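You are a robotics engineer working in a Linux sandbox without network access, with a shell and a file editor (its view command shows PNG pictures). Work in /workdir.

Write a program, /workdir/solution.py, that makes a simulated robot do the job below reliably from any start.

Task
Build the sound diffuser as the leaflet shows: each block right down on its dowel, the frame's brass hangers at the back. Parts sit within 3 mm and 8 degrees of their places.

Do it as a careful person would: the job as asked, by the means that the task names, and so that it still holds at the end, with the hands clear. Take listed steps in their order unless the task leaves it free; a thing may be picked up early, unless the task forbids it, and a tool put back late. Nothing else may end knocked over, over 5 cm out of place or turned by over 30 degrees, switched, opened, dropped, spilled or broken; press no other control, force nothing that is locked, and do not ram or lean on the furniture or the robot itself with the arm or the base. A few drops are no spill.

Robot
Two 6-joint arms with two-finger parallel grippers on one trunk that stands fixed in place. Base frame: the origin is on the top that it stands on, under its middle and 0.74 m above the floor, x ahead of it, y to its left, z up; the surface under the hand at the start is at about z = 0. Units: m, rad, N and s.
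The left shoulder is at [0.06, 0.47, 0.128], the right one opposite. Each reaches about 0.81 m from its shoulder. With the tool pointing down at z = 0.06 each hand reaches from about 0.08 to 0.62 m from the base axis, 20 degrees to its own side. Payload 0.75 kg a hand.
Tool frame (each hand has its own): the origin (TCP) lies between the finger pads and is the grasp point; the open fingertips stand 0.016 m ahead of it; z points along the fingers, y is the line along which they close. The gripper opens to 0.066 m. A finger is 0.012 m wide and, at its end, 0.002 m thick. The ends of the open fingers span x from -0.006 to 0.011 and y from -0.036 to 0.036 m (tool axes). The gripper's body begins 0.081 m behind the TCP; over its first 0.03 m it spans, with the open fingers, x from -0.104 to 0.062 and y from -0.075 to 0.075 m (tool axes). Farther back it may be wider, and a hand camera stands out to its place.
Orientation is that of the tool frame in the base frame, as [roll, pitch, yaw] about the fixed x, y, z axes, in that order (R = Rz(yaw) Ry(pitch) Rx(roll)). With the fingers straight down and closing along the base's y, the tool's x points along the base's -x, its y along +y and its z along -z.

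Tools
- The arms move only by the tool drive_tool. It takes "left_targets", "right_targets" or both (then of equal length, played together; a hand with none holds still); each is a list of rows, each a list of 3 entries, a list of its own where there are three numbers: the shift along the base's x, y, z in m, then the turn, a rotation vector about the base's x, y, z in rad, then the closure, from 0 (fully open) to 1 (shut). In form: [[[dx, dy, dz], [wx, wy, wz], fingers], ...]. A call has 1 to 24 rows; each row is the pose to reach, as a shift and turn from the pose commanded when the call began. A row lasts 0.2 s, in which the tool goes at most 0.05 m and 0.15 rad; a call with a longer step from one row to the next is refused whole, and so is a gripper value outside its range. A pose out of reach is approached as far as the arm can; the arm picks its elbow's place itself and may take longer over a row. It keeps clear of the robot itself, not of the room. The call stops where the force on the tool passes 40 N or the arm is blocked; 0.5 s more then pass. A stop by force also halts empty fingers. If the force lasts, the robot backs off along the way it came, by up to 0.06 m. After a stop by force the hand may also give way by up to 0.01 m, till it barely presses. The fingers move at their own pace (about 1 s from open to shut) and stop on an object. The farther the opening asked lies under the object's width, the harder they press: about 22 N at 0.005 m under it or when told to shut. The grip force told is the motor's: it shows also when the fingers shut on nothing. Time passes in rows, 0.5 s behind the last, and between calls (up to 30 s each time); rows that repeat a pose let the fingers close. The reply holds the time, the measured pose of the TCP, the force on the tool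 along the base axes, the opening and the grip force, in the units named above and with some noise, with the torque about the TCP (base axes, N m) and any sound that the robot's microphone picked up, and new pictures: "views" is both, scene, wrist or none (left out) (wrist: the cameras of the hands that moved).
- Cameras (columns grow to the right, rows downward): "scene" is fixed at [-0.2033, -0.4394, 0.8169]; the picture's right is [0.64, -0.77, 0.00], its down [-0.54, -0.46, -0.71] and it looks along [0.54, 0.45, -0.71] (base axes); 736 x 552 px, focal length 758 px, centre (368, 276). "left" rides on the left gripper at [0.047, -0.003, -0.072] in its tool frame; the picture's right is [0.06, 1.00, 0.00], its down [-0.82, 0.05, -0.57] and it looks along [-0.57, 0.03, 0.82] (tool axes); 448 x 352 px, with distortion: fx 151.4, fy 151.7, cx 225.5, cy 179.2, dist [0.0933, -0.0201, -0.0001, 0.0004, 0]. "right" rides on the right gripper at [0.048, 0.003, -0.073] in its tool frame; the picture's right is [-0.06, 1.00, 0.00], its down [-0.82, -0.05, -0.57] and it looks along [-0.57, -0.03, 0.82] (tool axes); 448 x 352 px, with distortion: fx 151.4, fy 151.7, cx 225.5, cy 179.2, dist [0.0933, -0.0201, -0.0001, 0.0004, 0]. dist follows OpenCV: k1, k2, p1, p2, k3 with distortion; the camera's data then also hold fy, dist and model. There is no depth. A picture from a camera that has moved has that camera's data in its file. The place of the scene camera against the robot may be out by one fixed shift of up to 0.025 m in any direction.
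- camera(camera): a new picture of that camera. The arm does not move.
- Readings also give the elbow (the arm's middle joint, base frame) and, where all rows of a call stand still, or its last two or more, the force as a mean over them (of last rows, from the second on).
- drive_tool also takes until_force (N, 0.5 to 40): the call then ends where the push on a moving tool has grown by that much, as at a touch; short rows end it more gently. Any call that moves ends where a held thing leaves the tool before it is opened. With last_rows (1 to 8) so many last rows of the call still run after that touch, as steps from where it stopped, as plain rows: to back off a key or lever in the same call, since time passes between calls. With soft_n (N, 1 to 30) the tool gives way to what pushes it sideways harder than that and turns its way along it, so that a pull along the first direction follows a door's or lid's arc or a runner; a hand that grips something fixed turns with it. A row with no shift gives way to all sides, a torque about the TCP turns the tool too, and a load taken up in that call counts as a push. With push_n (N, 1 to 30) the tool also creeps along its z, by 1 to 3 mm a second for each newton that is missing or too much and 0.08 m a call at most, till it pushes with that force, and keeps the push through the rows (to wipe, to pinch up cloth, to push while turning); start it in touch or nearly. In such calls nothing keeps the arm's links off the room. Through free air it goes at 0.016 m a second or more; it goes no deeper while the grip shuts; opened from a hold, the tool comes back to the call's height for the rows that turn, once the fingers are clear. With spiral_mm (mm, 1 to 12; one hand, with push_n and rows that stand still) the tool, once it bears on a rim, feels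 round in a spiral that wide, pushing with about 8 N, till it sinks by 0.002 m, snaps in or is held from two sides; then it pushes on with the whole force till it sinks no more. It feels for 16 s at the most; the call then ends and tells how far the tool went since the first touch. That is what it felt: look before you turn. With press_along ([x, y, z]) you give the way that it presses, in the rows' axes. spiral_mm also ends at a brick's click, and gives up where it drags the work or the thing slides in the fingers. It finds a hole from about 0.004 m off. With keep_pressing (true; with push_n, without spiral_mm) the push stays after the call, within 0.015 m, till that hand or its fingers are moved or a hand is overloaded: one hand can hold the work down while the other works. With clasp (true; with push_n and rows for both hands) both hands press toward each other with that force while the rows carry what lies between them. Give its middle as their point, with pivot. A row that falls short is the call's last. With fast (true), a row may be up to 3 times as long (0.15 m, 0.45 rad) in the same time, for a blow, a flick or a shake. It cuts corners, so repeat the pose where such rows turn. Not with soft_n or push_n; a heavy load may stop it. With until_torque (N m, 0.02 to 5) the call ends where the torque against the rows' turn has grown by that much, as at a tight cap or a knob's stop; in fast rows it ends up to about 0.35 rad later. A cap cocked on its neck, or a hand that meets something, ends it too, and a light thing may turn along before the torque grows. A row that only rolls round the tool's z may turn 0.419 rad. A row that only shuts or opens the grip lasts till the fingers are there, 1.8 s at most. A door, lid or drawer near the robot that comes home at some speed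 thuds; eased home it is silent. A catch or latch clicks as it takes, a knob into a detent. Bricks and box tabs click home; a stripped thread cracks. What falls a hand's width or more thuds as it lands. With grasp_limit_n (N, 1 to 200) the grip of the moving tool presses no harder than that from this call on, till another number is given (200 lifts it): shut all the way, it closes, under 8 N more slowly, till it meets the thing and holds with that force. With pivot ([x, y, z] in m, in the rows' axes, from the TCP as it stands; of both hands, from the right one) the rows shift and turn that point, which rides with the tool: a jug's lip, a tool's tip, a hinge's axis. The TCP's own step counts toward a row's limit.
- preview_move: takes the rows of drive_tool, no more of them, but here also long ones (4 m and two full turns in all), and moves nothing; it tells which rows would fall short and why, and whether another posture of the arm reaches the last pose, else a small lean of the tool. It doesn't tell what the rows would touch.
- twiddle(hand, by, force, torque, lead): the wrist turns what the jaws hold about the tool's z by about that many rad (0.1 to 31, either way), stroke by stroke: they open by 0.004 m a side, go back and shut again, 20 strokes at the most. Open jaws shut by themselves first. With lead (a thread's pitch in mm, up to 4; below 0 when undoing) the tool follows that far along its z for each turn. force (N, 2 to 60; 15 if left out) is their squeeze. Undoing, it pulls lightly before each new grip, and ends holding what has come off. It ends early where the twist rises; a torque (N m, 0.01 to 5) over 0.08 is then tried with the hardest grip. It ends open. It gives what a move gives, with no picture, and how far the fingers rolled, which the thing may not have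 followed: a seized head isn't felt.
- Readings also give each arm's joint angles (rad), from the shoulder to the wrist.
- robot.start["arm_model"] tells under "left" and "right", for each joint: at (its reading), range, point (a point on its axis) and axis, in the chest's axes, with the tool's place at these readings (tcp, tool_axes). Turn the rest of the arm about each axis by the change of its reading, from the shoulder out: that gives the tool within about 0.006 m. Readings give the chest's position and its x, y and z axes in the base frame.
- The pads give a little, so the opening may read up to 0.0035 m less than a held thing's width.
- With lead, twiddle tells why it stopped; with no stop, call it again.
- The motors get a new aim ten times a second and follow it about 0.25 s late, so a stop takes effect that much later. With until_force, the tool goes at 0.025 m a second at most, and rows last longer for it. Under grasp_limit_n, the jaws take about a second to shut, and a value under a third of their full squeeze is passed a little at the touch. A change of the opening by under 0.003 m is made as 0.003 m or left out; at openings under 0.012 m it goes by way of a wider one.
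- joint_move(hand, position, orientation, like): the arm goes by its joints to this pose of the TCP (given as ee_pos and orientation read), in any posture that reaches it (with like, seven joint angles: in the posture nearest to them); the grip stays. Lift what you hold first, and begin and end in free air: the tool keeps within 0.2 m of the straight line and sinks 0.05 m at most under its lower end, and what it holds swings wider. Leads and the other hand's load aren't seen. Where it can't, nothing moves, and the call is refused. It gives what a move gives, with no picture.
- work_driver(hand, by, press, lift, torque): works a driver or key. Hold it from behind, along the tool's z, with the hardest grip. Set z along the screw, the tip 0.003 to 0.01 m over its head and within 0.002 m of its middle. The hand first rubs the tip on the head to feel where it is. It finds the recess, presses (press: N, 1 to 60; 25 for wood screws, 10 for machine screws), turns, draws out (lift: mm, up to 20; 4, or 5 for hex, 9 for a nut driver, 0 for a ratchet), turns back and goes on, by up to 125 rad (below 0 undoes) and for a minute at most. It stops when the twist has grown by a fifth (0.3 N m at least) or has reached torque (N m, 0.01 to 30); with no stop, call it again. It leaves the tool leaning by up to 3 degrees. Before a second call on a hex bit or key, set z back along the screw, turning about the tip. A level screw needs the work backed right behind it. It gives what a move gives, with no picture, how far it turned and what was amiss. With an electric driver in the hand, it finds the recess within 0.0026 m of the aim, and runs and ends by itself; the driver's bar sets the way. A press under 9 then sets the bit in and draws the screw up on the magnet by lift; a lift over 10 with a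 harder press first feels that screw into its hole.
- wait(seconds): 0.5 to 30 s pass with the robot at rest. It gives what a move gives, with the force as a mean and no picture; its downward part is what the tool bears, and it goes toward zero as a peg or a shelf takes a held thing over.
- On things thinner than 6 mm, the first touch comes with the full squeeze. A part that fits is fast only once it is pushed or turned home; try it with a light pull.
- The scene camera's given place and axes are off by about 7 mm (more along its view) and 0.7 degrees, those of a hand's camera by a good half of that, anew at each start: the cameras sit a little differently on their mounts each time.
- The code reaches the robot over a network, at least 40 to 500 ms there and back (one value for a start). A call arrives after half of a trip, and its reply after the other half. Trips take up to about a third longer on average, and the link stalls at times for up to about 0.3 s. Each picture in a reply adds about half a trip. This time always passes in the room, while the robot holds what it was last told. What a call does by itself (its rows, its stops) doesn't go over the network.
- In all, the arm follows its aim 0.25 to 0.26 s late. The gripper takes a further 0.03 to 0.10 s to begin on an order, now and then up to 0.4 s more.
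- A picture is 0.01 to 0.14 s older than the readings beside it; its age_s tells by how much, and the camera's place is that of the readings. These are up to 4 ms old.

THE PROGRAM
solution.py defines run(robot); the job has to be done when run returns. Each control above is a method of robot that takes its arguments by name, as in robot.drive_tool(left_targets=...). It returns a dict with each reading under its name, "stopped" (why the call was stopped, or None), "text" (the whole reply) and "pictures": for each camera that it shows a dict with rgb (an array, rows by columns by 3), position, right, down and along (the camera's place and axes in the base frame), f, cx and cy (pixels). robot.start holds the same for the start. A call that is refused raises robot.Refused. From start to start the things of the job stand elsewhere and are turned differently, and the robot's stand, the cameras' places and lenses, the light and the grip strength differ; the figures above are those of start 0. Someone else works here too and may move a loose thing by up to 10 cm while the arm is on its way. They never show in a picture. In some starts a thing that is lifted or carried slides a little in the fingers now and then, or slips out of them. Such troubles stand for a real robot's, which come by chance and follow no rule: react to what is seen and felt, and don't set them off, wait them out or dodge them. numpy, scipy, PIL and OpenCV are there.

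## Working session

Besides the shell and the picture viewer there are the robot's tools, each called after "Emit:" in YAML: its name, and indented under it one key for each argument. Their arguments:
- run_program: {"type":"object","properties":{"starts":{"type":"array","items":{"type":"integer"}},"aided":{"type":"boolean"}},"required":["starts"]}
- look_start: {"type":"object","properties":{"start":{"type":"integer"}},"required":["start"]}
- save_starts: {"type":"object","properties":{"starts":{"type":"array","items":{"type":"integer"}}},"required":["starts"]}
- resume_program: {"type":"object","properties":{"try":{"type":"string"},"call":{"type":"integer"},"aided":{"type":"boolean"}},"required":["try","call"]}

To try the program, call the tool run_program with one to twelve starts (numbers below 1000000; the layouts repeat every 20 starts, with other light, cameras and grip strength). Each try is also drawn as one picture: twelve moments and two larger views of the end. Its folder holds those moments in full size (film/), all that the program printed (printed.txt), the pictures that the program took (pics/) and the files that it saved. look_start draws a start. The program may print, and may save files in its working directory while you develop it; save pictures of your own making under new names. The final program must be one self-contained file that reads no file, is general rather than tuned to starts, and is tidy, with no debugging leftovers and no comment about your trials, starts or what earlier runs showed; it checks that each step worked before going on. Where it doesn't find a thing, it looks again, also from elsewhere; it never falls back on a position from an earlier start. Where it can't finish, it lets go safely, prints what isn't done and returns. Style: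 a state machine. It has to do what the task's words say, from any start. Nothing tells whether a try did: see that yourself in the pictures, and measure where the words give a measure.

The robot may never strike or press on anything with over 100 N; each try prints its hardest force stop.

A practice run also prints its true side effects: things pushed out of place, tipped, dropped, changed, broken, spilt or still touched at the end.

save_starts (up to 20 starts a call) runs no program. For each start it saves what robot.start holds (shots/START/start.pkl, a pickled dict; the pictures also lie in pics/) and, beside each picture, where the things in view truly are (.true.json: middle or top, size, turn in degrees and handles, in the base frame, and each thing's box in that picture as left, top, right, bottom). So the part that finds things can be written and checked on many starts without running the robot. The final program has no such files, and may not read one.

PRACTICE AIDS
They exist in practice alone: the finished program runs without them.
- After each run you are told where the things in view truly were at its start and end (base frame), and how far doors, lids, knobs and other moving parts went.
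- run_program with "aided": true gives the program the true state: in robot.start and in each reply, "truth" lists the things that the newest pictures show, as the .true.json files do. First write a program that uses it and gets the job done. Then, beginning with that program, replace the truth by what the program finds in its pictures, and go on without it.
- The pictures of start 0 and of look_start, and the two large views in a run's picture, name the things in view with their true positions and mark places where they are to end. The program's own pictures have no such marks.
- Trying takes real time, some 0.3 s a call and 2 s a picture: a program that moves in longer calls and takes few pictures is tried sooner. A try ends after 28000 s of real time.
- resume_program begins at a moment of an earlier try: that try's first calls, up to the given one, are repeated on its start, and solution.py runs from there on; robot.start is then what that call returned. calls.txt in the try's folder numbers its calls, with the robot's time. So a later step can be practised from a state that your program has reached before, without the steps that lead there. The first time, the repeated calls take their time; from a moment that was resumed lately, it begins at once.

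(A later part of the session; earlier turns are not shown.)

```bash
    """A hand camera's picture with its lens, its edge strengths and a map of each colour."""

    def __init__(self, data, table):
        raw = data["rgb"].astype(np.float32)
        self.rgb = cv2.GaussianBlur(raw, (0, 0), 0.6)
        self.size = np.array(raw.shape[1::-1])
        self.focal = np.array([data["f"], data.get("fy", data["f"])])
        self.centre = np.array([data["cx"], data["cy"]])
        self.lens = np.array(data.get("dist", np.zeros(5)))
        smooth = cv2.GaussianBlur(raw, (0, 0), 1.0) + 4
        relative = np.log(smooth / table)
        red, blue = relative[..., 0] - relative[..., 1], relative[..., 2] - relative[..., 1]
        value = np.exp(relative[..., 1])
        self.colours = np.dstack([
            within(red, -0.07, 0.09, 0.06) * within(blue, -0.3, 0.04, 0.07) * within(value, 0.3, 9, 0.1),
            within(red, 0.26, 2, 0.1) * within(blue, -2, -0.2, 0.14),
            within(red, -3, -0.4, 0.15),
            within(red, 0.08, 0.5, 0.08) * within(blue, -0.2, 0.2, 0.12) * within(value, 0, 0.6, 0.15),
            within(red, -0.25, 0.02, 0.06) * within(blue, 0.1, 0.5, 0.07),
            np.ones_like(red)]).astype(np.float32)
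        self.scale = (np.sqrt(cv2.GaussianBlur(raw.mean(2), (0, 0), 2.5) + 10) * 1.2).astype(np.float32)
        self.covered = np.zeros(raw.shape[:2], np.uint8)
        self.camera = np.eye(4)

    def project(self, points):
        """The pixels of points in base axes, and whether they lie in the picture."""
        local = (points - self.camera[:3, 3]) @ self.camera[:3, :3]
        depth = np.maximum(local[..., 2], 1e-4)
        x, y = local[..., 0] / depth, local[..., 1] / depth
        square = np.minimum(x * x + y * y, 3.2)
        k1, k2, p1, p2, k3 = self.lens
        radial = 1 + square * (k1 + square * (k2 + square * k3))
        pixels = np.stack([x * radial + 2 * p1 * x * y + p2 * (square + 2 * x * x),
                           y * radial + p1 * (square + 2 * y * y) + 2 * p2 * x * y], -1) * self.focal + self.centre
        return pixels, (square < 3.2) & (pixels > 3).all(-1) & (pixels < self.size - 4).all(-1)

    def at(self, image, pixels, *channel):
        """The values of a map at the nearest pixels."""
        index = (np.clip(pixels, 0, self.size - 1) + 0.5).astype(int)
        return image[(index[..., 1], index[..., 0], *channel)]

    def across(self, points, directions):
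        """For points on edges: pixel, whether it is in view, and the edge's normal in the picture."""
        pixels, inside = self.project(points)
        tangents = unit(self.project(points + directions * 1e-4)[0] - pixels)
        return pixels, inside, np.stack([-tangents[..., 1], tangents[..., 0]], -1)

    def peaks(self, pixels, normals, reach):
        """Looks across edges. Gives for each the offsets (px) and the strengths (0 to 1) of the steps."""
        offsets = np.arange(-np.ceil(reach) - 2, np.ceil(reach) + 2.1, 0.5)
        line = pixels[:, None] + offsets[:, None] * normals[:, None]
        sideways = (normals[:, ::-1] * (1, -1))[:, None]
        profile = sum(cv2.remap(self.rgb, (line + k * sideways).astype(np.float32), None, cv2.INTER_LINEAR,
                                borderMode=cv2.BORDER_REPLICATE) for k in (-1, 0, 1)) / 3
        step = length(profile[:, 4:] + profile[:, 3:-1] - profile[:, 1:-3] - profile[:, :-4]) / 2
        before, here, after = step[:, :-2], step[:, 1:-1], step[:, 2:]
        fine = np.clip(0.25 * (before - after) / (before - 2 * here + after - 1e-6), -0.3, 0.3)
        contrast = here / self.at(self.scale, line[:, 3:-3])
        strength = np.where((here > before) & (here >= after), contrast ** 3 / (contrast ** 3 + 0.8), 0)
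        return offsets[3:-3] + fine, strength

    def edge_maps(self, blur):
        """Maps from which the strength of an edge in any direction follows."""
        dx, dy = (cv2.Sobel(self.rgb, -1, *order) / self.scale[..., None] / 4 for order in ((1, 0), (0, 1)))
        xx, yy, xy = (dx * dx).sum(2), (dy * dy).sum(2), (dx * dy).sum(2)
        return cv2.GaussianBlur(np.dstack([xx - yy, 2 * xy]) / (xx + yy + 1)[..., None], (0, 0), blur) * blur

    def cover(self, outline):
        """Marks what lies behind an outline of points in base axes as hidden."""
        points = np.vstack([np.linspace(a, b, 12) for a, b in zip(outline, outline[1:])])
        pixels, inside = self.project(points)
        pixels = pixels[inside]
        side = 0 if pixels[0, 0] < self.centre[0] else self.size[0]
        bottom = self.size[1]
        polygon = np.vstack([(side, pixels[0, 1]), pixels, (pixels[-1, 0], bottom), (side, bottom)])
        cv2.fillPoly(self.covered, [polygon.round().astype(np.int32)], 1)
        cv2.polylines(self.covered, [polygon.round().astype(np.int32)], True, 1, 9)


class Edges:
    """Points on the visible edges of one thing, and the steps in the picture near each."""

    def __init__(self, thing, picture, points, pixels, normals, sides):
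        self.thing, self.pixels, self.normals, self.sides = thing, pixels, normals, sides
        slopes = np.stack([((picture.project(points + axis * 1e-5)[0] - pixels) * normals).sum(1) * 1e5
                           for axis in np.eye(3)], -1)
        self.rows = np.c_[slopes, np.cross(points, slopes)]
        self.middle = points.mean(0)
        self.offsets = self.strengths = self.motion = self.doubt = None

    def measure(self, picture, reach):
        self.offsets, self.strengths = picture.peaks(self.pixels, self.normals, reach)
        for sign, colours in zip((-1, 1), self.sides):
            beside = self.pixels[:, None] + (self.offsets + 2.2 * sign)[..., None] * self.normals[:, None]
            self.strengths = self.strengths * (0.3 + 0.7 * picture.at(picture.colours, beside, colours[:, None]))

    def nearest(self, expected, width):
        """The mean offset of the steps near the expected offsets, and how sure each is (0 to 1)."""
        weights = self.strengths * np.exp(-0.5 * ((self.offsets - expected[:, None]) / width[:, None]) ** 2)
        total = weights.sum(1)
        return (weights * self.offsets).sum(1) / (total + 1e-9), total / (total + 0.15)

    def match(self):
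        """The share of the points that lie on a step of the right colours."""
        return np.minimum(1, 2.5 * (self.strengths * (abs(self.offsets) < 1.0)).max(1)).mean()


def plain_edges(thing, things, picture, held):
    """The points on a thing's edges that the picture should show, clear of all other edges."""
    eye = picture.camera[:3, 3]
    points, directions = carry(thing.pose, thing.edges[0]), thing.edges[1] @ thing.pose[:3, :3].T
    pixels, keep, normals = picture.across(points, directions)
    keep &= length(np.cross(unit(points - eye), directions)) > 0.12
    if not held:
        keep &= picture.at(picture.covered, pixels) == 0
    points, directions, pixels, normals = points[keep], directions[keep], pixels[keep], normals[keep]
    sideways = unit(np.cross(points - eye, directions)) * 1e-4
    sideways /= ((picture.project(points + sideways)[0] - pixels) * normals).sum(1)[:, None]
    targets = points + np.array([-2.6, -0.05, 0.05, 2.6])[:, None, None] * sideways
    shares, owners, faces = (part.reshape(4, -1) for part in cast(things, eye, targets.reshape(-1, 3)))
    keep = ((faces[0] == faces[1]) & (faces[2] == faces[3]) & (faces[1] != faces[2])
            & (abs(shares[1:3].min(0) - 1) < 0.01) & (owners[1:3] == things.index(thing)).any(0))
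    colours = np.array([other.colour for other in things] + [ANY])
    return points[keep], pixels[keep], normals[keep], colours[owners[1:3, keep]]


def dowel_edges(frame, things, picture):
    """The points on the outlines of the free dowels that the picture should show."""
    feet = np.array([cell_place(cell) for cell in CELLS])
    points = carry(frame.pose, feet[:, None] + frame.dowel)
    pixels, inside = picture.project(points)
    lean = pixels[:, -32:].mean(1) - pixels[:, :32].mean(1)
    angles = np.arctan2(lean[:, 1], lean[:, 0])[:, None] + np.arange(8) * np.pi / 4
    normals = np.stack([np.cos(angles), np.sin(angles)], -1)
    index = np.arange(len(feet))[:, None], np.einsum("dkc,dvc->dkv", normals, pixels).argmax(2)
    points, pixels, normals = points[index].reshape(-1, 3), pixels[index].reshape(-1, 2), normals.reshape(-1, 2)
    keep = inside[index].ravel() & (picture.at(picture.covered, pixels) == 0)
    keep &= cast(things, picture.camera[:3, 3], points)[0] > 0.995
    return points[keep], pixels[keep], normals[keep], np.tile([[WOOD], [ANY]], keep.sum())


def finger_outlines(opening, points=FINGER):
    """The outlines of both fingers in tool axes."""
    return [(points + (0, opening / 2, 0)) * (1, sign, 1) for sign in (-1, 1)]


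def finger_edges(arm, picture, tool):
    lines = [along(outline[k], outline[k + 1], count) for outline in finger_outlines(arm.opening)
             for k, count in enumerate((16, 3, 20))]
    points = carry(tool, np.vstack([line[0] for line in lines]))
    pixels, keep, normals = picture.across(points, np.vstack([line[1] for line in lines]) @ tool[:3, :3].T)
    return points[keep], pixels[keep], normals[keep], np.full((2, keep.sum()), ANY)
E
cat > 30_arm.py <<'E'


# ---------------------------------------------------------------- the arms

JOINTS = [0, 1, 3, 4, 5, 6]     # of the seven readings, those that move


class Arm:
    """One arm: its chain, its readings, and what the filter has learnt of their errors."""

    def __init__(self, name, start):
        self.name = name
        model, chest = start["arm_model"][name], np.array(start["chest position"])
        self.zero = np.array(model["at"])[JOINTS]
        self.limits = np.array(model["range"])[JOINTS]
        self.points = np.array(model["point"])[JOINTS] + chest
        self.axes = unit(np.array(model["axis"])[JOINTS])
        self.home = pose(Rotation.from_matrix(np.array(model["tool_axes"]).T).as_matrix(), model["tcp"] + chest)
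        self.shoulder = self.points[1]
        self.errors = np.zeros(9)       # six offsets of the joints, and the sag of three under their load
        self.slack = np.zeros(6)        # what these leave unexplained near the present pose
        self.mount = None               # the camera in tool axes
        self.table = None               # the table's colour to this camera
        self.slots = None
        self.joints = self.zero
        self.opening = FULL_OPENING
        self.force = np.zeros(3)
        self.pose = np.eye(4)
        self.read(start)

    def chain(self, joints):
        """The tool's pose as the joints' readings give it, and how it changes with each joint."""
        link, axes, points = np.eye(4), [], []
        for axis, point, angle in zip(self.axes, self.points, joints - self.zero):
            axes.append(link[:3, :3] @ axis)
            points.append(carry(link, point))
            rotation = turn(axis * angle)
            link = link @ pose(rotation, point - rotation @ point)
        tool = link @ self.home
        return tool, np.r_[np.cross(axes, tool[:3, 3] - points).T, np.transpose(axes)]

    def loads(self, joints):
        """Maps the errors to the joints: each has an offset, and three sag with their lever."""
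        levers = self.chain(joints)[1][2]
        return np.c_[np.eye(6), np.diag(levers)[:, [1, 2, 4]]]

    def true_chain(self, joints):
        """The tool's true pose at these readings, and how it changes with each joint."""
        tool, jacobian = self.chain(joints + self.loads(joints) @ self.errors)
        return nudged(tool, self.slack), jacobian

    def solve(self, goal, joints, chain):
        """The joints near the given ones at which a chain puts the tool at the goal, or None."""
        for _ in range(25):
            tool, jacobian = chain(joints)
            step = gap(goal, tool)
            if abs(step).max() < 2e-6:
                return joints
            change = np.linalg.solve(jacobian.T @ jacobian + 1e-6 * np.eye(6), jacobian.T @ step)
            joints = joints + change * min(1, 0.5 / abs(change).max())
        return None

    def read(self, reply):
        told = pose(Rotation.from_euler("xyz", reply[self.name + "_orientation"]).as_matrix(),
                    reply[self.name + "_ee_pos"])
        coarse = np.array(reply[self.name + "_joint angles"])[JOINTS]
        tool, jacobian = self.chain(coarse)
        weights = 1 / spread(1e-4, 6e-4)
        self.joints = coarse + np.linalg.lstsq(np.r_[jacobian * weights[:, None], np.eye(6) / 1e-3],
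                                               np.r_[gap(told, tool) * weights, np.zeros(6)], rcond=None)[0]
        self.opening = reply[self.name + "_opening"]
        self.force = np.array(reply[self.name + "_contact_force"])
        if self.mount is None:
            data = reply["pictures"][self.name]
            axes = Rotation.from_matrix(np.array([data["right"], data["down"], data["along"]]).T).as_matrix()
            self.mount = inverse(told) @ pose(axes, data["position"])
        self.refresh()

    def refresh(self):
        self.pose = self.true_chain(self.joints)[0]

    @property
    def camera(self):
        return self.pose @ self.mount
E
cat > 40_filter.py <<'E'


# ---------------------------------------------------------------- the filter

SLACK = spread(0.0008, 0.15 * DEG)


class Model:
    """All that is known of the arms and the things, with one covariance of its errors."""

    def __init__(self, arms):
        self.arms = arms
        self.frame = None
        self.blocks = []
        self.covariance = np.zeros((0, 0))
        for arm in arms:
            view = arm.mount[:3, 2]
            arm.slots = self.new_slot([0.025] * 6 + [0.02] * 3), self.new_slot(SLACK), self.new_slot(
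                spread(0.003, 0.4 * DEG))
            shift = arm.slots[2][:3]
            self.covariance[np.ix_(shift, shift)] += np.outer(view, view) * 0.007 ** 2

    @property
    def things(self):
        return ([self.frame] if self.frame else []) + self.blocks

    def new_slot(self, deviations):
        count = len(self.covariance)
        self.covariance = np.pad(self.covariance, (0, len(deviations)))
        slot = np.arange(count, len(self.covariance))
        self.covariance[slot, slot] = np.square(deviations)
        return slot

    def put(self, thing, parent, local, deviations):
        """Enters a thing at a pose in its parent's axes, and forgets what was known of it."""
        if thing.slot is None:
            thing.slot = self.new_slot(deviations)
        self.covariance[thing.slot] = 0
        self.covariance[:, thing.slot] = 0
        self.covariance[thing.slot, thing.slot] = np.square(deviations)
        thing.parent, thing.local, thing.misses = parent, local, 0

    def loosen(self, thing, deviations):
        self.covariance[thing.slot, thing.slot] += np.square(deviations)

    def read(self, reply):
        """Takes the arms' new readings. The slack fades with the way that an arm has gone."""
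        for arm in self.arms:
            before = arm.pose
            arm.read(reply)
            way = gap(arm.pose, before)
            kept = np.exp(-length(way[:3]) / 0.25 - length(way[3:]) / 2.0)
            slot = arm.slots[1]
            arm.slack = arm.slack * kept
            self.covariance[slot] *= kept
            self.covariance[:, slot] *= kept
            self.covariance[slot, slot] += (1 - kept ** 2) * SLACK ** 2
            arm.refresh()

    def motion(self, item):
        """Maps a change of the filter's numbers to the step of an arm's tool or of a thing."""
        matrix = np.zeros((6, len(self.covariance)))
        if isinstance(item, Arm):
            about = twist_map(np.eye(3), item.pose[:3, 3])
            matrix[:, item.slots[0]] = about @ item.true_chain(item.joints)[1] @ item.loads(item.joints)
            matrix[:, item.slots[1]] = about
        elif item.parent is None:
            matrix[:, item.slot] = twist_map(np.eye(3), item.place)
        else:
            matrix = self.motion(item.parent)
            matrix[:, item.slot] = twist_map(item.parent.pose[:3, :3], item.place)
        return matrix

    def saved(self):
        return [(arm.errors, arm.slack, arm.mount) for arm in self.arms], [thing.local for thing in self.things]

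    def restore(self, saved, change=None):
        """Sets all estimates to saved ones, plus a change of the filter's numbers."""
        if change is None:
            change = np.zeros(len(self.covariance))
        for arm, (errors, slack, mount) in zip(self.arms, saved[0]):
            arm.errors, arm.slack = errors + change[arm.slots[0]], slack + change[arm.slots[1]]
            arm.mount = nudged(mount, change[arm.slots[2]])
            arm.refresh()
        for thing, local in zip(self.things, saved[1]):
            thing.local = nudged(local, change[thing.slot])

    def aim(self, arm, picture):
        """Gives the picture its camera's pose and marks what the hand hides."""
        picture.camera = arm.camera
        picture.covered[:] = 0
        picture.covered[-45:] = 1
        for outline in finger_outlines(arm.opening, np.vstack([FINGER[0] + (0, 0.05, 0), FINGER])):
            picture.cover(carry(arm.pose, outline))

    def edges(self, arm, picture, subjects):
        """The edges that the picture should show of the subjects: things, or the arm for its fingers."""
        self.aim(arm, picture)
        things, found = self.things, []
        seeing = self.motion(arm)
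        seeing[:, arm.slots[2]] = twist_map(arm.pose[:3, :3], arm.camera[:3, 3])
        for subject in subjects:
            if subject is arm:
                parts = finger_edges(arm, picture, arm.pose)
            else:
                parts = plain_edges(subject, things, picture, subject.parent is arm)
            if subject is self.frame:
                more = dowel_edges(subject, things, picture)
                parts = [np.concatenate(pair, axis) for pair, axis in zip(zip(parts, more), (0, 0, 0, 1))]
            if len(parts[0]) >= 8:
                edges = Edges(subject, picture, *parts)
                edges.motion = self.motion(subject) - seeing
                rows = edges.rows @ edges.motion
                edges.doubt = np.sqrt(((rows @ self.covariance) * rows).sum(1))
                found.append(edges)
        return found

    def fit(self, arm, picture, subjects, widest=6.0):
        """Moves the estimates till the subjects' edges lie on the picture's. The search across the edges
        narrows from their uncertainty to under a pixel. Gives the edges and the new covariance."""
        saved, count = self.saved(), len(self.covariance)
        change, gain = np.zeros(count), np.eye(count)
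        for narrowing in ((1.3, 1.0, 0.75), (0.55, 0.4, 0.3), (0.2, 0.1, 0.0)):
            found, drawn = self.edges(arm, picture, subjects), change
            for edges in found:
                edges.doubt = np.minimum(edges.doubt, widest)
                edges.measure(picture, 2.5 + 2.5 * narrowing[0] * edges.doubt.max())
            for share in narrowing:
                information, pull = np.zeros((count, count)), np.zeros(count)
                for edges in found:
                    expected = edges.rows @ (edges.motion @ (change - drawn))
                    width = np.hypot(0.6, share * edges.doubt)
                    offsets, sure = edges.nearest(expected, width)
                    weighted = edges.rows.T * (sure / (0.8 * width) ** 2)
                    own = weighted @ edges.rows
                    about = twist_map(np.eye(3), edges.middle)
                    damping = np.linalg.inv(np.eye(6) + own @ about * spread(0.00012, 0.08 * DEG) ** 2 @ about.T)
                    information += edges.motion.T @ damping @ own @ edges.motion
                    pull += edges.motion.T @ damping @ weighted @ (offsets - expected)
                gain = np.linalg.inv(np.eye(count) + self.covariance @ information)
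                change = gain @ self.covariance @ (information @ change + pull)
            self.restore(saved, change)
        found = self.edges(arm, picture, subjects)
        for edges in found:
            edges.measure(picture, 2)
        covariance = gain @ self.covariance
        return found, (covariance + covariance.T) / 2

    def watch(self, arm, picture):
        """Takes in a picture. Things that it does not show where they should be are left as they were."""
        subjects = [thing for thing in self.things if thing.parent in (None, self.frame, arm)]
        if arm.opening > 0.045 and not any(thing.parent is arm for thing in subjects):
            subjects.append(arm)
        saved = self.saved()
        for thing in self.things:
            thing.match = None
        found, covariance = self.fit(arm, picture, subjects)
        amiss = [edges for edges in found if edges.match() < 0.4]
        if amiss:
            self.restore(saved)
            subjects = [edges.thing for edges in found if edges not in amiss]
            found, covariance = self.fit(arm, picture, subjects)
        self.covariance = covariance
        for edges in found + amiss:
            if edges.thing is not arm and len(edges.rows) >= 20:
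                edges.thing.match = edges.match()
                edges.thing.misses = edges.thing.misses + 1 if edges in amiss else 0
        return found + amiss
E
cat > 50_search.py <<'E'


# ---------------------------------------------------------------- searching

def upright_poses(places, z, yaws):
    """A stack of upright poses: each of the places at each of the yaws."""
    poses = np.tile(np.array([upright(0, 0, z, yaw) for yaw in yaws]), (len(places), 1, 1))
    poses[:, :2, 3] = np.repeat(places, len(yaws), axis=0)
    return poses


def grid(middle, reach, step):
    offsets = np.arange(-reach, reach + step / 2, step)
    return np.stack(np.meshgrid(offsets, offsets), -1).reshape(-1, 2) + middle[:2]


def ratings(thing, poses, picture, blur, others=()):
    """How well the picture's colours and edges agree with a thing at each of many poses (0 to 1)."""
    (points, directions, faces), (spots, normals, colours) = thing.marks()
    eye, maps, result = picture.camera[:3, 3], picture.edge_maps(blur), np.zeros(len(poses))

    def shown(marks, pixels, inside):
        clear = cast(others, eye, marks.reshape(-1, 3))[0].reshape(inside.shape) > 1 if others else True
        return inside & clear & (picture.at(picture.covered, pixels) == 0)

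    for first in range(0, len(poses), 2000):
        index = np.arange(first, min(first + 2000, len(poses)))
        axes, places = poses[index, :3, :3].transpose(0, 2, 1), poses[index, None, :3, 3]
        local_eye = (eye - places) @ poses[index, :3, :3]
        marks = spots @ axes + places
        pixels, inside = picture.project(marks)
        facing = np.maximum(0, (unit(local_eye - spots) * normals).sum(-1) - 0.1)
        weights = facing * shown(marks, pixels, inside)
        colour = (weights * picture.at(picture.colours, pixels, colours)).sum(1) / (
            0.8 * weights.sum(1) + 0.2 * facing.sum(1) + 1e-6)
        good = colour > 0.5
        marks = points @ axes[good] + places[good]
        pixels, inside, across = picture.across(marks, directions @ axes[good])
        facing = (((local_eye[good] - points)[:, :, None] * faces).sum(-1) > 0).any(-1)
        weights = facing & shown(marks, pixels, inside)
        tensor = picture.at(maps, pixels)
        strength = (tensor[..., 0] * (across[..., 0] ** 2 - across[..., 1] ** 2)
                    + tensor[..., 1] * 2 * across[..., 0] * across[..., 1])
        edge = (weights * np.clip(strength * 1.6, 0, 1)).sum(1) / (0.7 * weights.sum(1) + 0.3 * facing.sum(1) + 1e-6)
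        result[index[good]] = colour[good] * edge
    return result


def polished(thing, start, picture, others, steps):
    """Climbs from a pose to the best rated one near it, by ever smaller random steps."""
    random, rating = np.random.default_rng(0), 0.0
    for scale, blur in ((1.0, 1.8), (0.7, 1.5), (0.4, 1.1), (0.2, 1.0)):
        moves = np.r_[np.zeros((1, 6)), random.normal(size=(150, 6)) * steps * scale]
        poses = np.array([nudged(start, move) for move in moves])
        rated = ratings(thing, poses, picture, blur, others)
        start, rating = poses[rated.argmax()], rated.max()
    return start, rating


def best_poses(poses, rated, count, apart, least):
    """The best rated poses that lie apart from each other."""
    rated, best = rated.copy(), []
    while len(best) < count and len(rated) and rated.max() > least:
        best.append(poses[rated.argmax()])
        rated[length(poses[:, :3, 3] - best[-1][:3, 3]) < apart] = 0
    return best
E
cd /workdir; cat > build.py <<'E'
import glob,sys
parts=sorted(glob.glob('/workdir/src/[0-9]*.py'))
core=''.join(open(p).read() for p in parts)
open('/workdir/core.py','w').write(core)
if len(sys.argv)>1:
    extra=''.join(open(f).read() for f in sys.argv[1:] if f!='final')
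    open('/workdir/solution.py','w').write(core+extra)
E
python3 build.py; cat > dbg.py <<'E'
import cv2,numpy as np
def draw(pic,found,sc=2,text=''):
    im=cv2.resize(np.clip(255*(pic.rgb[:,:,::-1]/255)**.75,0,255).astype(np.uint8),None,fx=sc,fy=sc,interpolation=cv2.INTER_CUBIC)
    cs,_=cv2.findContours(cv2.resize(pic.covered,None,fx=sc,fy=sc,interpolation=0),cv2.RETR_LIST,cv2.CHAIN_APPROX_NONE); cv2.drawContours(im,cs,-1,(255,100,0),1)
    for e in found:
        ok=(e.strengths*(abs(e.offsets)<1)).max(1)>.25
        for u,o in zip(e.pixels,ok): cv2.circle(im,tuple(int(round((a+.5)*sc-.5)) for a in u),1,(0,255,0) if o else (0,0,255),-1)
        u=e.pixels.mean(0)*sc; cv2.putText(im,'%d'%(100*e.match()),(int(u[0])-10,int(u[1])),0,.45,(255,255,255),1)
    cv2.putText(im,text,(5,im.shape[0]-8),0,.6,(0,255,255),1)
    return im
def tile(ims,out,cols):
    ims=list(ims)
    while len(ims)%cols: ims.append(ims[0]*0)
    cv2.imwrite(out,np.vstack([np.hstack(ims[i:i+cols]) for i in range(0,len(ims),cols)]))
E
cat > t1.py <<'E'
import sys,pickle,time
from core import *
from dbg import *
np.set_printoptions(suppress=True,linewidth=170,precision=2)
st,LOG=pickle.load(open(f'runs/{sys.argv[1]}/log.pkl','rb'))
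arms={h:Arm(h,st) for h in('left','right')}; m=Model(list(arms.values()))
ims=[]
def fingers(arm,pic):
    maps=pic.edge_maps(1.8); best=(-1,None); pic.camera=arm.camera
    lines=[along(o[k],o[k+1],c) for o in finger_outlines(arm.opening) for k,c in enumerate((16,3,20))]
    P=np.vstack([l[0] for l in lines]); D=np.vstack([l[1] for l in lines])
    sh=np.array(list(itertools.product(np.arange(-8,8.1,.8),np.arange(-8,8.1,.8),np.arange(-18,18.1,1.5))))*1e-3@arm.mount[:3,:3].T
    px,ins,ac=pic.across(carry(arm.pose,P-sh[:,None]),D@arm.pose[:3,:3].T); T=pic.at(maps,px)
    sc=np.clip(T[...,0]*(ac[...,0]**2-ac[...,1]**2)+T[...,1]*2*ac[...,0]*ac[...,1],0,1).mean(1)
    arm.mount=nudged(arm.mount,np.r_[sh[sc.argmax()],0,0,0]); print('fingers',sc.max(),sh[sc.argmax()]*1e3)
    f,m.covariance=m.fit(arm,pic,[arm],1.5); print(f[0].match())
for i,L in enumerate(LOG):
    m.read(L['r']); arm=arms[L['h']]
    if L['h'] not in L['r'].get('pictures',{}) or L['tag']=='finger': continue
    d=L['r']['pictures'][L['h']]; t0=time.time()
    first=arm.table is None
    if first: arm.table=table_colour(d['rgb'])
    pic=Picture(d,arm.table)
    if first: fingers(arm,pic)
    m.aim(arm,pic)
    if m.frame is None:
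        fr=Frame(np.eye(4)); poses=upright_poses(grid(np.array([.3,.05]),.15,.006),0,np.arange(-120,-59,4)*DEG)
        r=ratings(fr,poses,pic,2.5); b=best_poses(poses,r,3,.02,0.05); print(r.max(),[polished(fr,p,pic,(),spread((.004,.004,.008),(.04,.04,.04)))[1] for p in b],b[0][:3,3])
        m.frame=fr; m.put(fr,None,b[0],spread((.03,.03,.0002),(1e-4,1e-4,.1)))
        for th in st['truth']:
            if 'block' in th['name']:
                k=NAMES.index(th['name'][:-6]); bl=Block(k,None); bl.true=np.array(th['centre']); bl.tyaw=th['yaw']*DEG; bl.later=True
                m.later=getattr(m,'later',[])+[bl]
        f,m.covariance=m.fit(arm,pic,[fr],4)
    if i==3:
        tf=np.array(st['truth'][0]['centre']); off=carry(m.frame.pose,np.array([0,.0129,0]))-tf; print('frame off',off*1e3)
        for bl in m.later: m.blocks.append(bl); m.put(bl,None,upright(*(bl.true+off)[:2],TRAY_Z,bl.tyaw),spread((.004,.004,.0003),(1e-3,1e-3,.05)))
    before=arm.camera
    f=m.watch(arm,pic)
    g=gap(arm.camera,before)
    print(i,L['h'][0],'innov',g[:3]*1e3,g[3:]/DEG,'slack',arm.slack[:3]*1e3,arm.slack[3:]/DEG,[int(100*e.match()) for e in f],round(time.time()-t0,2))
    ims.append(draw(pic,f,1.15,str(i)))
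for a in arms.values(): print(a.errors*1e3,a.mount[:3,3]*1e3)
print((carry(m.frame.pose,np.array([0,.0129,0]))-tf)*1e3,yaw_of(m.frame.pose)/DEG,st['truth'][0]['yaw'])
print(np.array([np.r_[(b.middle-b.true)*1e3,wrapped(yaw_of(b.pose)-b.tyaw,np.pi/2)/DEG] for b in m.blocks]).T.round(1))
tile(ims[:9],'v/a.png',3); tile(ims[9:21],'v/b.png',3)
E
python3 t1.py 005_start1
```

```text
fingers 0.8951170103136803 [-2.98  0.98  1.53]
0.9697643
0.8852790330191076 [np.float64(0.7542399855632954), np.float64(0.5857696137081382), np.float64(0.49295808714484307)] [0.29 0.08 0.  ]
1 l innov [-2.52  2.24 -0.72] [-0.12 -0.03 -0.57] slack [-0.   -0.01  0.14] [ 0.02  0.03 -0.01] [80, 96] 1.43
2 l innov [ 1.31 -1.06 -0.82] [-0.15 -0.19 -0.24] slack [0.34 0.1  0.1 ] [ 0.07 -0.03  0.02] [92, 92] 0.03
frame off [ -0.91  -1.27 -16.02]
3 l innov [ 1.92 -1.4  -1.55] [ 0.31  0.77 -0.03] slack [ 0.46 -0.23 -1.14] [0.14 0.2  0.05] [89, 100, 98, 98] 0.11
4 l innov [ 0.85  0.01 -0.8 ] [ 0.07  0.13 -0.12] slack [ 0.54 -0.35 -0.89] [ 0.11  0.19 -0.  ] [90, 100, 96, 100, 95, 92] 0.12
5 l innov [ 0.06 -0.82  0.28] [ 0.14  0.01 -0.01] slack [ 0.07 -0.6  -0.1 ] [0.13 0.06 0.05] [86, 95, 98, 100, 100, 98] 0.12
6 l innov [ 1.05 -0.27 -0.8 ] [0.25 0.56 0.25] slack [ 0.34 -0.51 -0.7 ] [0.15 0.29 0.14] [92, 82, 94, 84, 96, 90, 97, 97, 96] 0.14
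7 l innov [ 0.32  0.25 -0.55] [ 0.02  0.14 -0.05] slack [ 0.42 -0.14 -0.69] [0.06 0.24 0.01] [87, 80, 95, 97, 96, 91, 98, 90, 94] 0.13
8 l innov [ 0.09 -0.84  0.19] [ 0.12 -0.02 -0.17] slack [ 0.34 -0.55 -0.01] [ 0.1   0.06 -0.1 ] [83, 55, 80, 100, 97, 84, 95, 98, 98, 97, 98] 0.14
9 l innov [ 0.93 -0.47  1.84] [-0.21  0.1   0.05] slack [ 0.4  -0.49  1.12] [-0.12  0.07  0.01] [85, 84, 94, 96, 100, 98, 87, 99, 100, 97] 0.14
10 l innov [-0.34  0.19  0.65] [-0.08  0.12 -0.08] slack [-0.15 -0.24  1.16] [-0.15  0.15 -0.06] [82, 87, 82, 97, 94, 95, 93, 95] 0.13
11 l innov [ 0.07  0.69 -0.21] [-0.01  0.23  0.14] slack [-0.1   0.6   0.46] [-0.1   0.26  0.05] [70, 100, 95, 98, 94, 100, 99, 94, 98] 0.13
12 l innov [0.11 0.28 1.22] [-0.27  0.02 -0.05] slack [0.02 0.28 1.25] [-0.28  0.12 -0.03] [52, 96, 97, 98, 100, 80, 98, 97] 0.13
fingers 0.9062670602538032 [ 0.77  1.65 -1.23]
0.9434418
22 r innov [ 2.05 -3.17  7.15] [ 0.44  2.34 -3.69] slack [0.05 0.1  0.2 ] [-0.01  0.04 -0.03] [91, 73, 89, 96, 94, 80, 100, 100, 94] 0.43
23 r innov [-2.24  1.32 -0.05] [ 0.1  -0.02 -0.03] slack [-0.41  0.22 -0.07] [ 0.1   0.06 -0.01] [77, 77, 81, 98, 96, 93, 97, 95] 0.13
24 r innov [-1.64 -1.94  0.09] [ 0.05  0.21 -0.14] slack [-0.68 -0.59  0.15] [ 0.05  0.15 -0.01] [70, 98, 97, 93, 94, 97, 98, 100, 96] 0.13
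25 r innov [ 1.25 -0.72 -1.13] [-0.12 -0.03  0.12] slack [ 0.34 -1.06 -0.59] [-0.04  0.07  0.05] [70, 85, 94, 97, 99, 100, 100, 96] 0.12
26 r innov [-1.31  2.45  0.54] [-0.17 -0.13 -0.1 ] slack [-0.52  0.99  0.32] [-0.14 -0.03 -0.04] [87, 97, 97, 100, 84, 98, 99, 67, 96] 0.13
27 r innov [-0.53 -0.22  0.32] [0.15 0.03 0.01] slack [-0.81  0.57  0.32] [ 0.01  0.01 -0.02] [91, 100, 99, 100, 99, 91, 99] 0.12
28 r innov [-0.31  0.05  0.25] [-0.06  0.22  0.07] slack [-0.75  0.22  0.29] [-0.03  0.14  0.03] [88, 100, 97, 81, 89, 89, 97, 99, 100, 83, 73, 100] 0.15
29 r innov [-0.62 -0.67 -0.74] [ 0.12  0.3  -0.  ] slack [-0.77 -0.26 -0.09] [0.14 0.28 0.08] [90, 95, 93, 95, 98, 98, 85, 90, 95] 0.14
30 r innov [-0.65 -0.23 -0.  ] [-0.02  0.21 -0.02] slack [-0.78 -0.32 -0.  ] [0.13 0.31 0.05] [92, 96, 92, 97, 98, 88, 87, 90, 95] 0.14
[  3.64  -1.28  -5.45 -16.29  22.15 -24.85  -1.1   -5.55 -14.7 ] [ 44.64  -2.47 -71.85]
[-17.24  -7.73  -8.66  34.23  33.3   56.07  -3.1   -8.99  -9.22] [ 49.59   4.59 -75.75]
[ -3.05  -0.53 -15.9 ] -88.49568201357812 -88.0
[[-2.7 -2.7 -2.3 -3.4 -2.4 -3.3 -2.4 -3.8 -2.5 -4.  -3.3 -3.9 -3.3 -4.  -2.9]
 [ 1.1 -0.8  0.4 -1.4  0.6 -2.6  1.5 -0.3  1.  -1.1  0.3 -2.5  1.6 -0.4  0.7]
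 [-0.5 -0.4 -0.5  0.  -0.  -0.5 -0.8  0.3 -0.2 -0.4 -0.4 -0.5 -1.   0.2 -0.4]
 [-0.5 -0.7  0.1 -1.1 -0.4  0.4 -0.4  0.6 -0.5 -0.4 -0.9 -0.3 -0.6 -0.6 -0.3]]
```

```bash
cd /workdir; ls; ls src runs; wc -l src/*; cat src/00_head.py src/10_things.py
```

```text
build.py
cal0.py
cal1.py
cal2.py
col0.py
core.py
dbg.py
exp1.py
f1.py
f2.py
f3.py
fing.pkl
init.pkl
kin0.py
kin1.py
m2.py
mont.py
pics
poses.pkl
runs
sheet.py
shots
solution.py
src
start0
t1.py
v
runs:
002_start1
003_start10
004_start0
005_start1
005_start14
005_start4

src:
00_head.py
10_things.py
20_picture.py
30_arm.py
40_filter.py
50_search.py
  115 src/00_head.py
  152 src/10_things.py
  170 src/20_picture.py
   84 src/30_arm.py
  168 src/40_filter.py
   66 src/50_search.py
  755 total
"""Builds the sound diffuser: eighteen blocks go on the dowels of a frame, shortest first.

The arms' readings are only roughly true, so all fine work is done by sight. Each picture of a hand
camera is matched against the edges of the frame, the blocks and the fingers, and one Kalman filter
keeps the places of the things together with the errors of the arms and of the cameras' mounts.
"""
import itertools

import cv2
import numpy as np
from scipy.spatial.transform import Rotation

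# The kinds of block in the order of the leaflet's steps, and its view from above (back row first).
SHORT, MEDIUM, LONG, EXTRA = range(4)
NAMES = ("short", "medium", "long", "extra long")
LENGTHS = (0.030, 0.055, 0.080, 0.105)
LEAFLET = ((EXTRA, MEDIUM, LONG, SHORT, EXTRA, MEDIUM),
           (SHORT, LONG, EXTRA, MEDIUM, SHORT, LONG),
           (MEDIUM, EXTRA, SHORT, LONG, MEDIUM, SHORT))

# Colours: those of the four kinds (bare wood looks like a short block), then the frame's, then any.
WOOD, GREY, ANY = SHORT, 4, 5

# Sizes of the parts in m. The frame's x runs along its rows, its y towards the hangers.
HALF = 0.019
PITCH = 0.0391
FRAME_OUTER = np.array([0.1299, 0.0711])
FRAME_INNER = np.array([0.1180, 0.0593])
FLOOR_Z, RIM_Z, DOWEL_Z = 0.016, 0.025, 0.031
DOWEL_RADIUS = 0.0038
TRAY_Z = 0.004

# The outline of a finger in tool axes, y counted from its pad: knuckle, both corners of the tip, root.
FINGER = np.array([[0.0174, 0.0212, -0.0277], [0.0087, 0.0002, 0.0179],
                   [-0.0011, -0.0002, 0.0169], [-0.0243, 0.0063, -0.0453]])
FULL_OPENING = 0.066

DEG = np.pi / 180
UP = np.array([0.0, 0.0, 1.0])


# ---------------------------------------------------------------- poses

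def turn(vector):
    """The rotation matrix of a rotation vector."""
    return cv2.Rodrigues(np.asarray(vector, float))[0]


def pose(rotation=None, place=None):
    matrix = np.eye(4)
    if rotation is not None:
        matrix[:3, :3] = rotation
    if place is not None:
        matrix[:3, 3] = place
    return matrix


def upright(x, y, z, yaw):
    return pose(turn(UP * yaw), (x, y, z))


def inverse(matrix):
    return pose(matrix[:3, :3].T, -matrix[:3, :3].T @ matrix[:3, 3])


def carry(matrix, points):
    return points @ matrix[:3, :3].T + matrix[:3, 3]


def nudged(matrix, step):
    """The pose shifted by step[:3] and turned about its own origin by step[3:]."""
    return pose(turn(step[3:]) @ matrix[:3, :3], matrix[:3, 3] + step[:3])


def raised(matrix, height):
    return pose(None, UP * height) @ matrix


def gap(goal, matrix):
    """The step by which matrix has to be nudged to become goal."""
    spin = Rotation.from_matrix(goal[:3, :3] @ matrix[:3, :3].T).as_rotvec()
    return np.r_[goal[:3, 3] - matrix[:3, 3], spin]


def yaw_of(matrix):
    return np.arctan2(matrix[1, 0] - matrix[0, 1], matrix[0, 0] + matrix[1, 1])


def tilt_of(matrix):
    return np.arccos(np.clip(matrix[2, 2], -1, 1))


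def wrapped(angle, period=2 * np.pi):
    return (angle + period / 2) % period - period / 2


def length(vectors):
    return np.linalg.norm(vectors, axis=-1)


def unit(vectors):
    return vectors / (length(vectors)[..., None] + 1e-12)


def spread(shift, spin):
    """Six standard deviations of a pose from those of its place and of its turn."""
    return np.r_[np.broadcast_to(shift, 3), np.broadcast_to(spin, 3)]


def twist_map(axes, origin):
    """Maps a step in these axes and about this origin to a step in base axes about the base's origin."""
    matrix = np.zeros((6, 6))
    matrix[:3, :3] = matrix[3:, 3:] = axes
    matrix[:3, 3:] = np.cross(origin, axes.T).T
    return matrix


# ---------------------------------------------------------------- the things

def along(start, end, count):
    """Points spread over a line, clear of its ends, and the line's direction at each."""
    start, end = np.asarray(start, float), np.asarray(end, float)
    shares = (np.arange(count)[:, None] + 1) / (count + 1)
    return start + shares * (end - start), np.tile(unit(end - start), (count, 1))


def box_edges(low, high, spacing):
    """Points on the twelve edges of a box, with the edge's direction and its two faces' normals."""
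    points, directions, normals = [], [], []
    for axis in range(3):
        others = [other for other in range(3) if other != axis]
        count = max(3, round((high[axis] - low[axis]) / spacing))
        for signs in itertools.product((-1, 1), repeat=2):
            start, end = np.array(low), np.array(high)
            for other, sign in zip(others, signs):
                start[other] = end[other] = high[other] if sign > 0 else low[other]
            line = along(start, end, count)
            points.append(line[0])
            directions.append(line[1])
            normals.append(np.tile(np.eye(3)[others] * np.array(signs)[:, None], (count, 1, 1)))
    return np.vstack(points), np.vstack(directions), np.vstack(normals)


class Thing:
    """A rigid thing. Its pose is kept in the axes of its parent: the base (None), the frame or an arm."""

    def __init__(self, local):
        self.local = local
        self.parent = None
        self.slot = None        # its six numbers in the filter
        self.match = None       # the share of its edges found in the last picture; None if out of view
        self.misses = 0         # pictures in a row that should have shown it, but did not

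    @property
    def pose(self):
        return self.local if self.parent is None else self.parent.pose @ self.local

    @property
    def place(self):
        return self.pose[:3, 3]


class Block(Thing):
    """A block. Its origin is the mouth of its hole, and z runs up its length."""

    def __init__(self, kind, local):
        super().__init__(local)
        self.kind = self.colour = kind
        self.length = LENGTHS[kind]
        self.cell = None
        low, high = np.array([-HALF, -HALF, 0]), np.array([HALF, HALF, self.length])
        self.boxes = [(low, high)]
        self.edges = box_edges(low, high, 0.004)[:2]

    @property
    def middle(self):
        return carry(self.pose, UP * self.length / 2)

    def marks(self):
        """Few points for a coarse search: on the edges, and on the faces with their normals and colours."""
        low, high = self.boxes[0]
        points, normals = [], []
        for axis, sign in itertools.product(range(3), (-1, 1)):
            for shares in itertools.product((0.2, 0.8), repeat=2):
                points.append(low + (high - low) * np.insert(shares, axis, (sign + 1) / 2))
                normals.append(np.eye(3)[axis] * sign)
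        return box_edges(low, high, 0.016), (np.array(points), np.array(normals), np.full(len(points), self.kind))


CELLS = list(itertools.product(range(3), range(6)))


def cell_place(cell):
    """The foot of a cell's dowel in the frame's axes."""
    return np.array([(cell[1] - 2.5) * PITCH, (1 - cell[0]) * PITCH, FLOOR_Z])


def rectangle(half, z, spacing):
    corners = [(half[0] * x, half[1] * y, z) for x, y in ((-1, -1), (1, -1), (1, 1), (-1, 1), (-1, -1))]
    lines = [along(a, b, round(length(np.subtract(b, a)) / spacing)) for a, b in zip(corners, corners[1:])]
    return np.vstack([line[0] for line in lines]), np.vstack([line[1] for line in lines])


class Frame(Thing):
    """The frame. Its origin lies on the table under the middle of the dowels."""
    colour = GREY

    def __init__(self, local):
        super().__init__(local)
        self.seated = {}
        (a, b), (c, d) = FRAME_OUTER, FRAME_INNER
        self.boxes = [(np.array(low), np.array(high)) for low, high in (
            ((-a, -b, 0), (a, b, FLOOR_Z)), ((-a, -b, 0), (a, -d, RIM_Z)), ((-a, d, 0), (a, b, RIM_Z)),
            ((-a, -b, 0), (-c, b, RIM_Z)), ((c, -b, 0), (a, b, RIM_Z)))]
        rings = [rectangle(half, z, 0.006) for half, z in (
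            (FRAME_OUTER, RIM_Z), (FRAME_INNER, RIM_Z), (FRAME_INNER, FLOOR_Z), (FRAME_OUTER, 0))]
        self.edges = np.vstack([ring[0] for ring in rings]), np.vstack([ring[1] for ring in rings])
        angles = np.arange(32) * np.pi / 16
        circle = np.c_[np.cos(angles), np.sin(angles), 0 * angles]
        height = DOWEL_Z - FLOOR_Z
        self.dowel = np.vstack([circle * DOWEL_RADIUS, circle * DOWEL_RADIUS + UP * (height - 0.0017),
                                circle * (DOWEL_RADIUS - 0.0007) + UP * height])

    def marks(self):
        """Like a block's marks, and with the tops of the blocks that the frame holds."""
        rings = [rectangle(FRAME_OUTER, RIM_Z, 0.015), rectangle(FRAME_INNER, RIM_Z, 0.02)]
        points = list(rectangle((FRAME_OUTER + FRAME_INNER) / 2, RIM_Z, 0.04)[0])
        colours = [GREY] * len(points)
        for cell in CELLS:
            foot, block = cell_place(cell), self.seated.get(cell)
            if block:
                ring = rectangle((HALF, HALF), block.length, 0.02)
                rings.append((ring[0] + foot, ring[1]))
                points += list(ring[0] * (0.6, 0.6, 1) + foot)
                colours += [block.kind] * len(ring[0])
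            else:
                points += [foot + UP * (DOWEL_Z - FLOOR_Z - 0.002)] * 3 + [foot + (0.014, 0.014, 0)]
                colours += [WOOD] * 3 + [GREY]
        lines = np.vstack([ring[0] for ring in rings]), np.vstack([ring[1] for ring in rings])
        return ((*lines, np.tile(UP, (len(lines[0]), 2, 1))),
                (np.array(points), np.tile(UP, (len(points), 1)), np.array(colours)))


def cast(things, origin, targets):
    """Casts rays through the targets. Gives for each ray the share of the way to its first hit, the
    number of the thing that it hits (or -1) and a label of the face."""
    nearest = np.full(len(targets), np.inf)
    owners = np.full(len(targets), -1)
    faces = np.zeros(len(targets), int)
    rays = targets - origin
    directions = unit(rays)
    for number, thing in enumerate(things):
        back = inverse(thing.pose)
        start = carry(back, origin)
        for low, high in thing.boxes:
            middle = ((low + high) / 2 - start) @ back[:3, :3]
            near = np.flatnonzero((directions @ middle) ** 2 > middle @ middle - length(high - low) ** 2 / 4)
            local = rays[near] @ back[:3, :3].T + 1e-12
            first, second = (low - start) / local, (high - start) / local
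            entries = np.minimum(first, second)
            entry, axis = entries.max(1), entries.argmax(1)
            hit = (entry > 0) & (entry < np.maximum(first, second).min(1)) & (entry < nearest[near])
            near, entry, axis = near[hit], entry[hit], axis[hit]
            plane = np.where(start[axis] < low[axis], low[axis], high[axis])
            nearest[near], owners[near] = entry, number
            faces[near] = (number + 1) * 100000 + axis * 10000 + np.round(plane * 1e4).astype(int)
    return nearest, owners, faces
```

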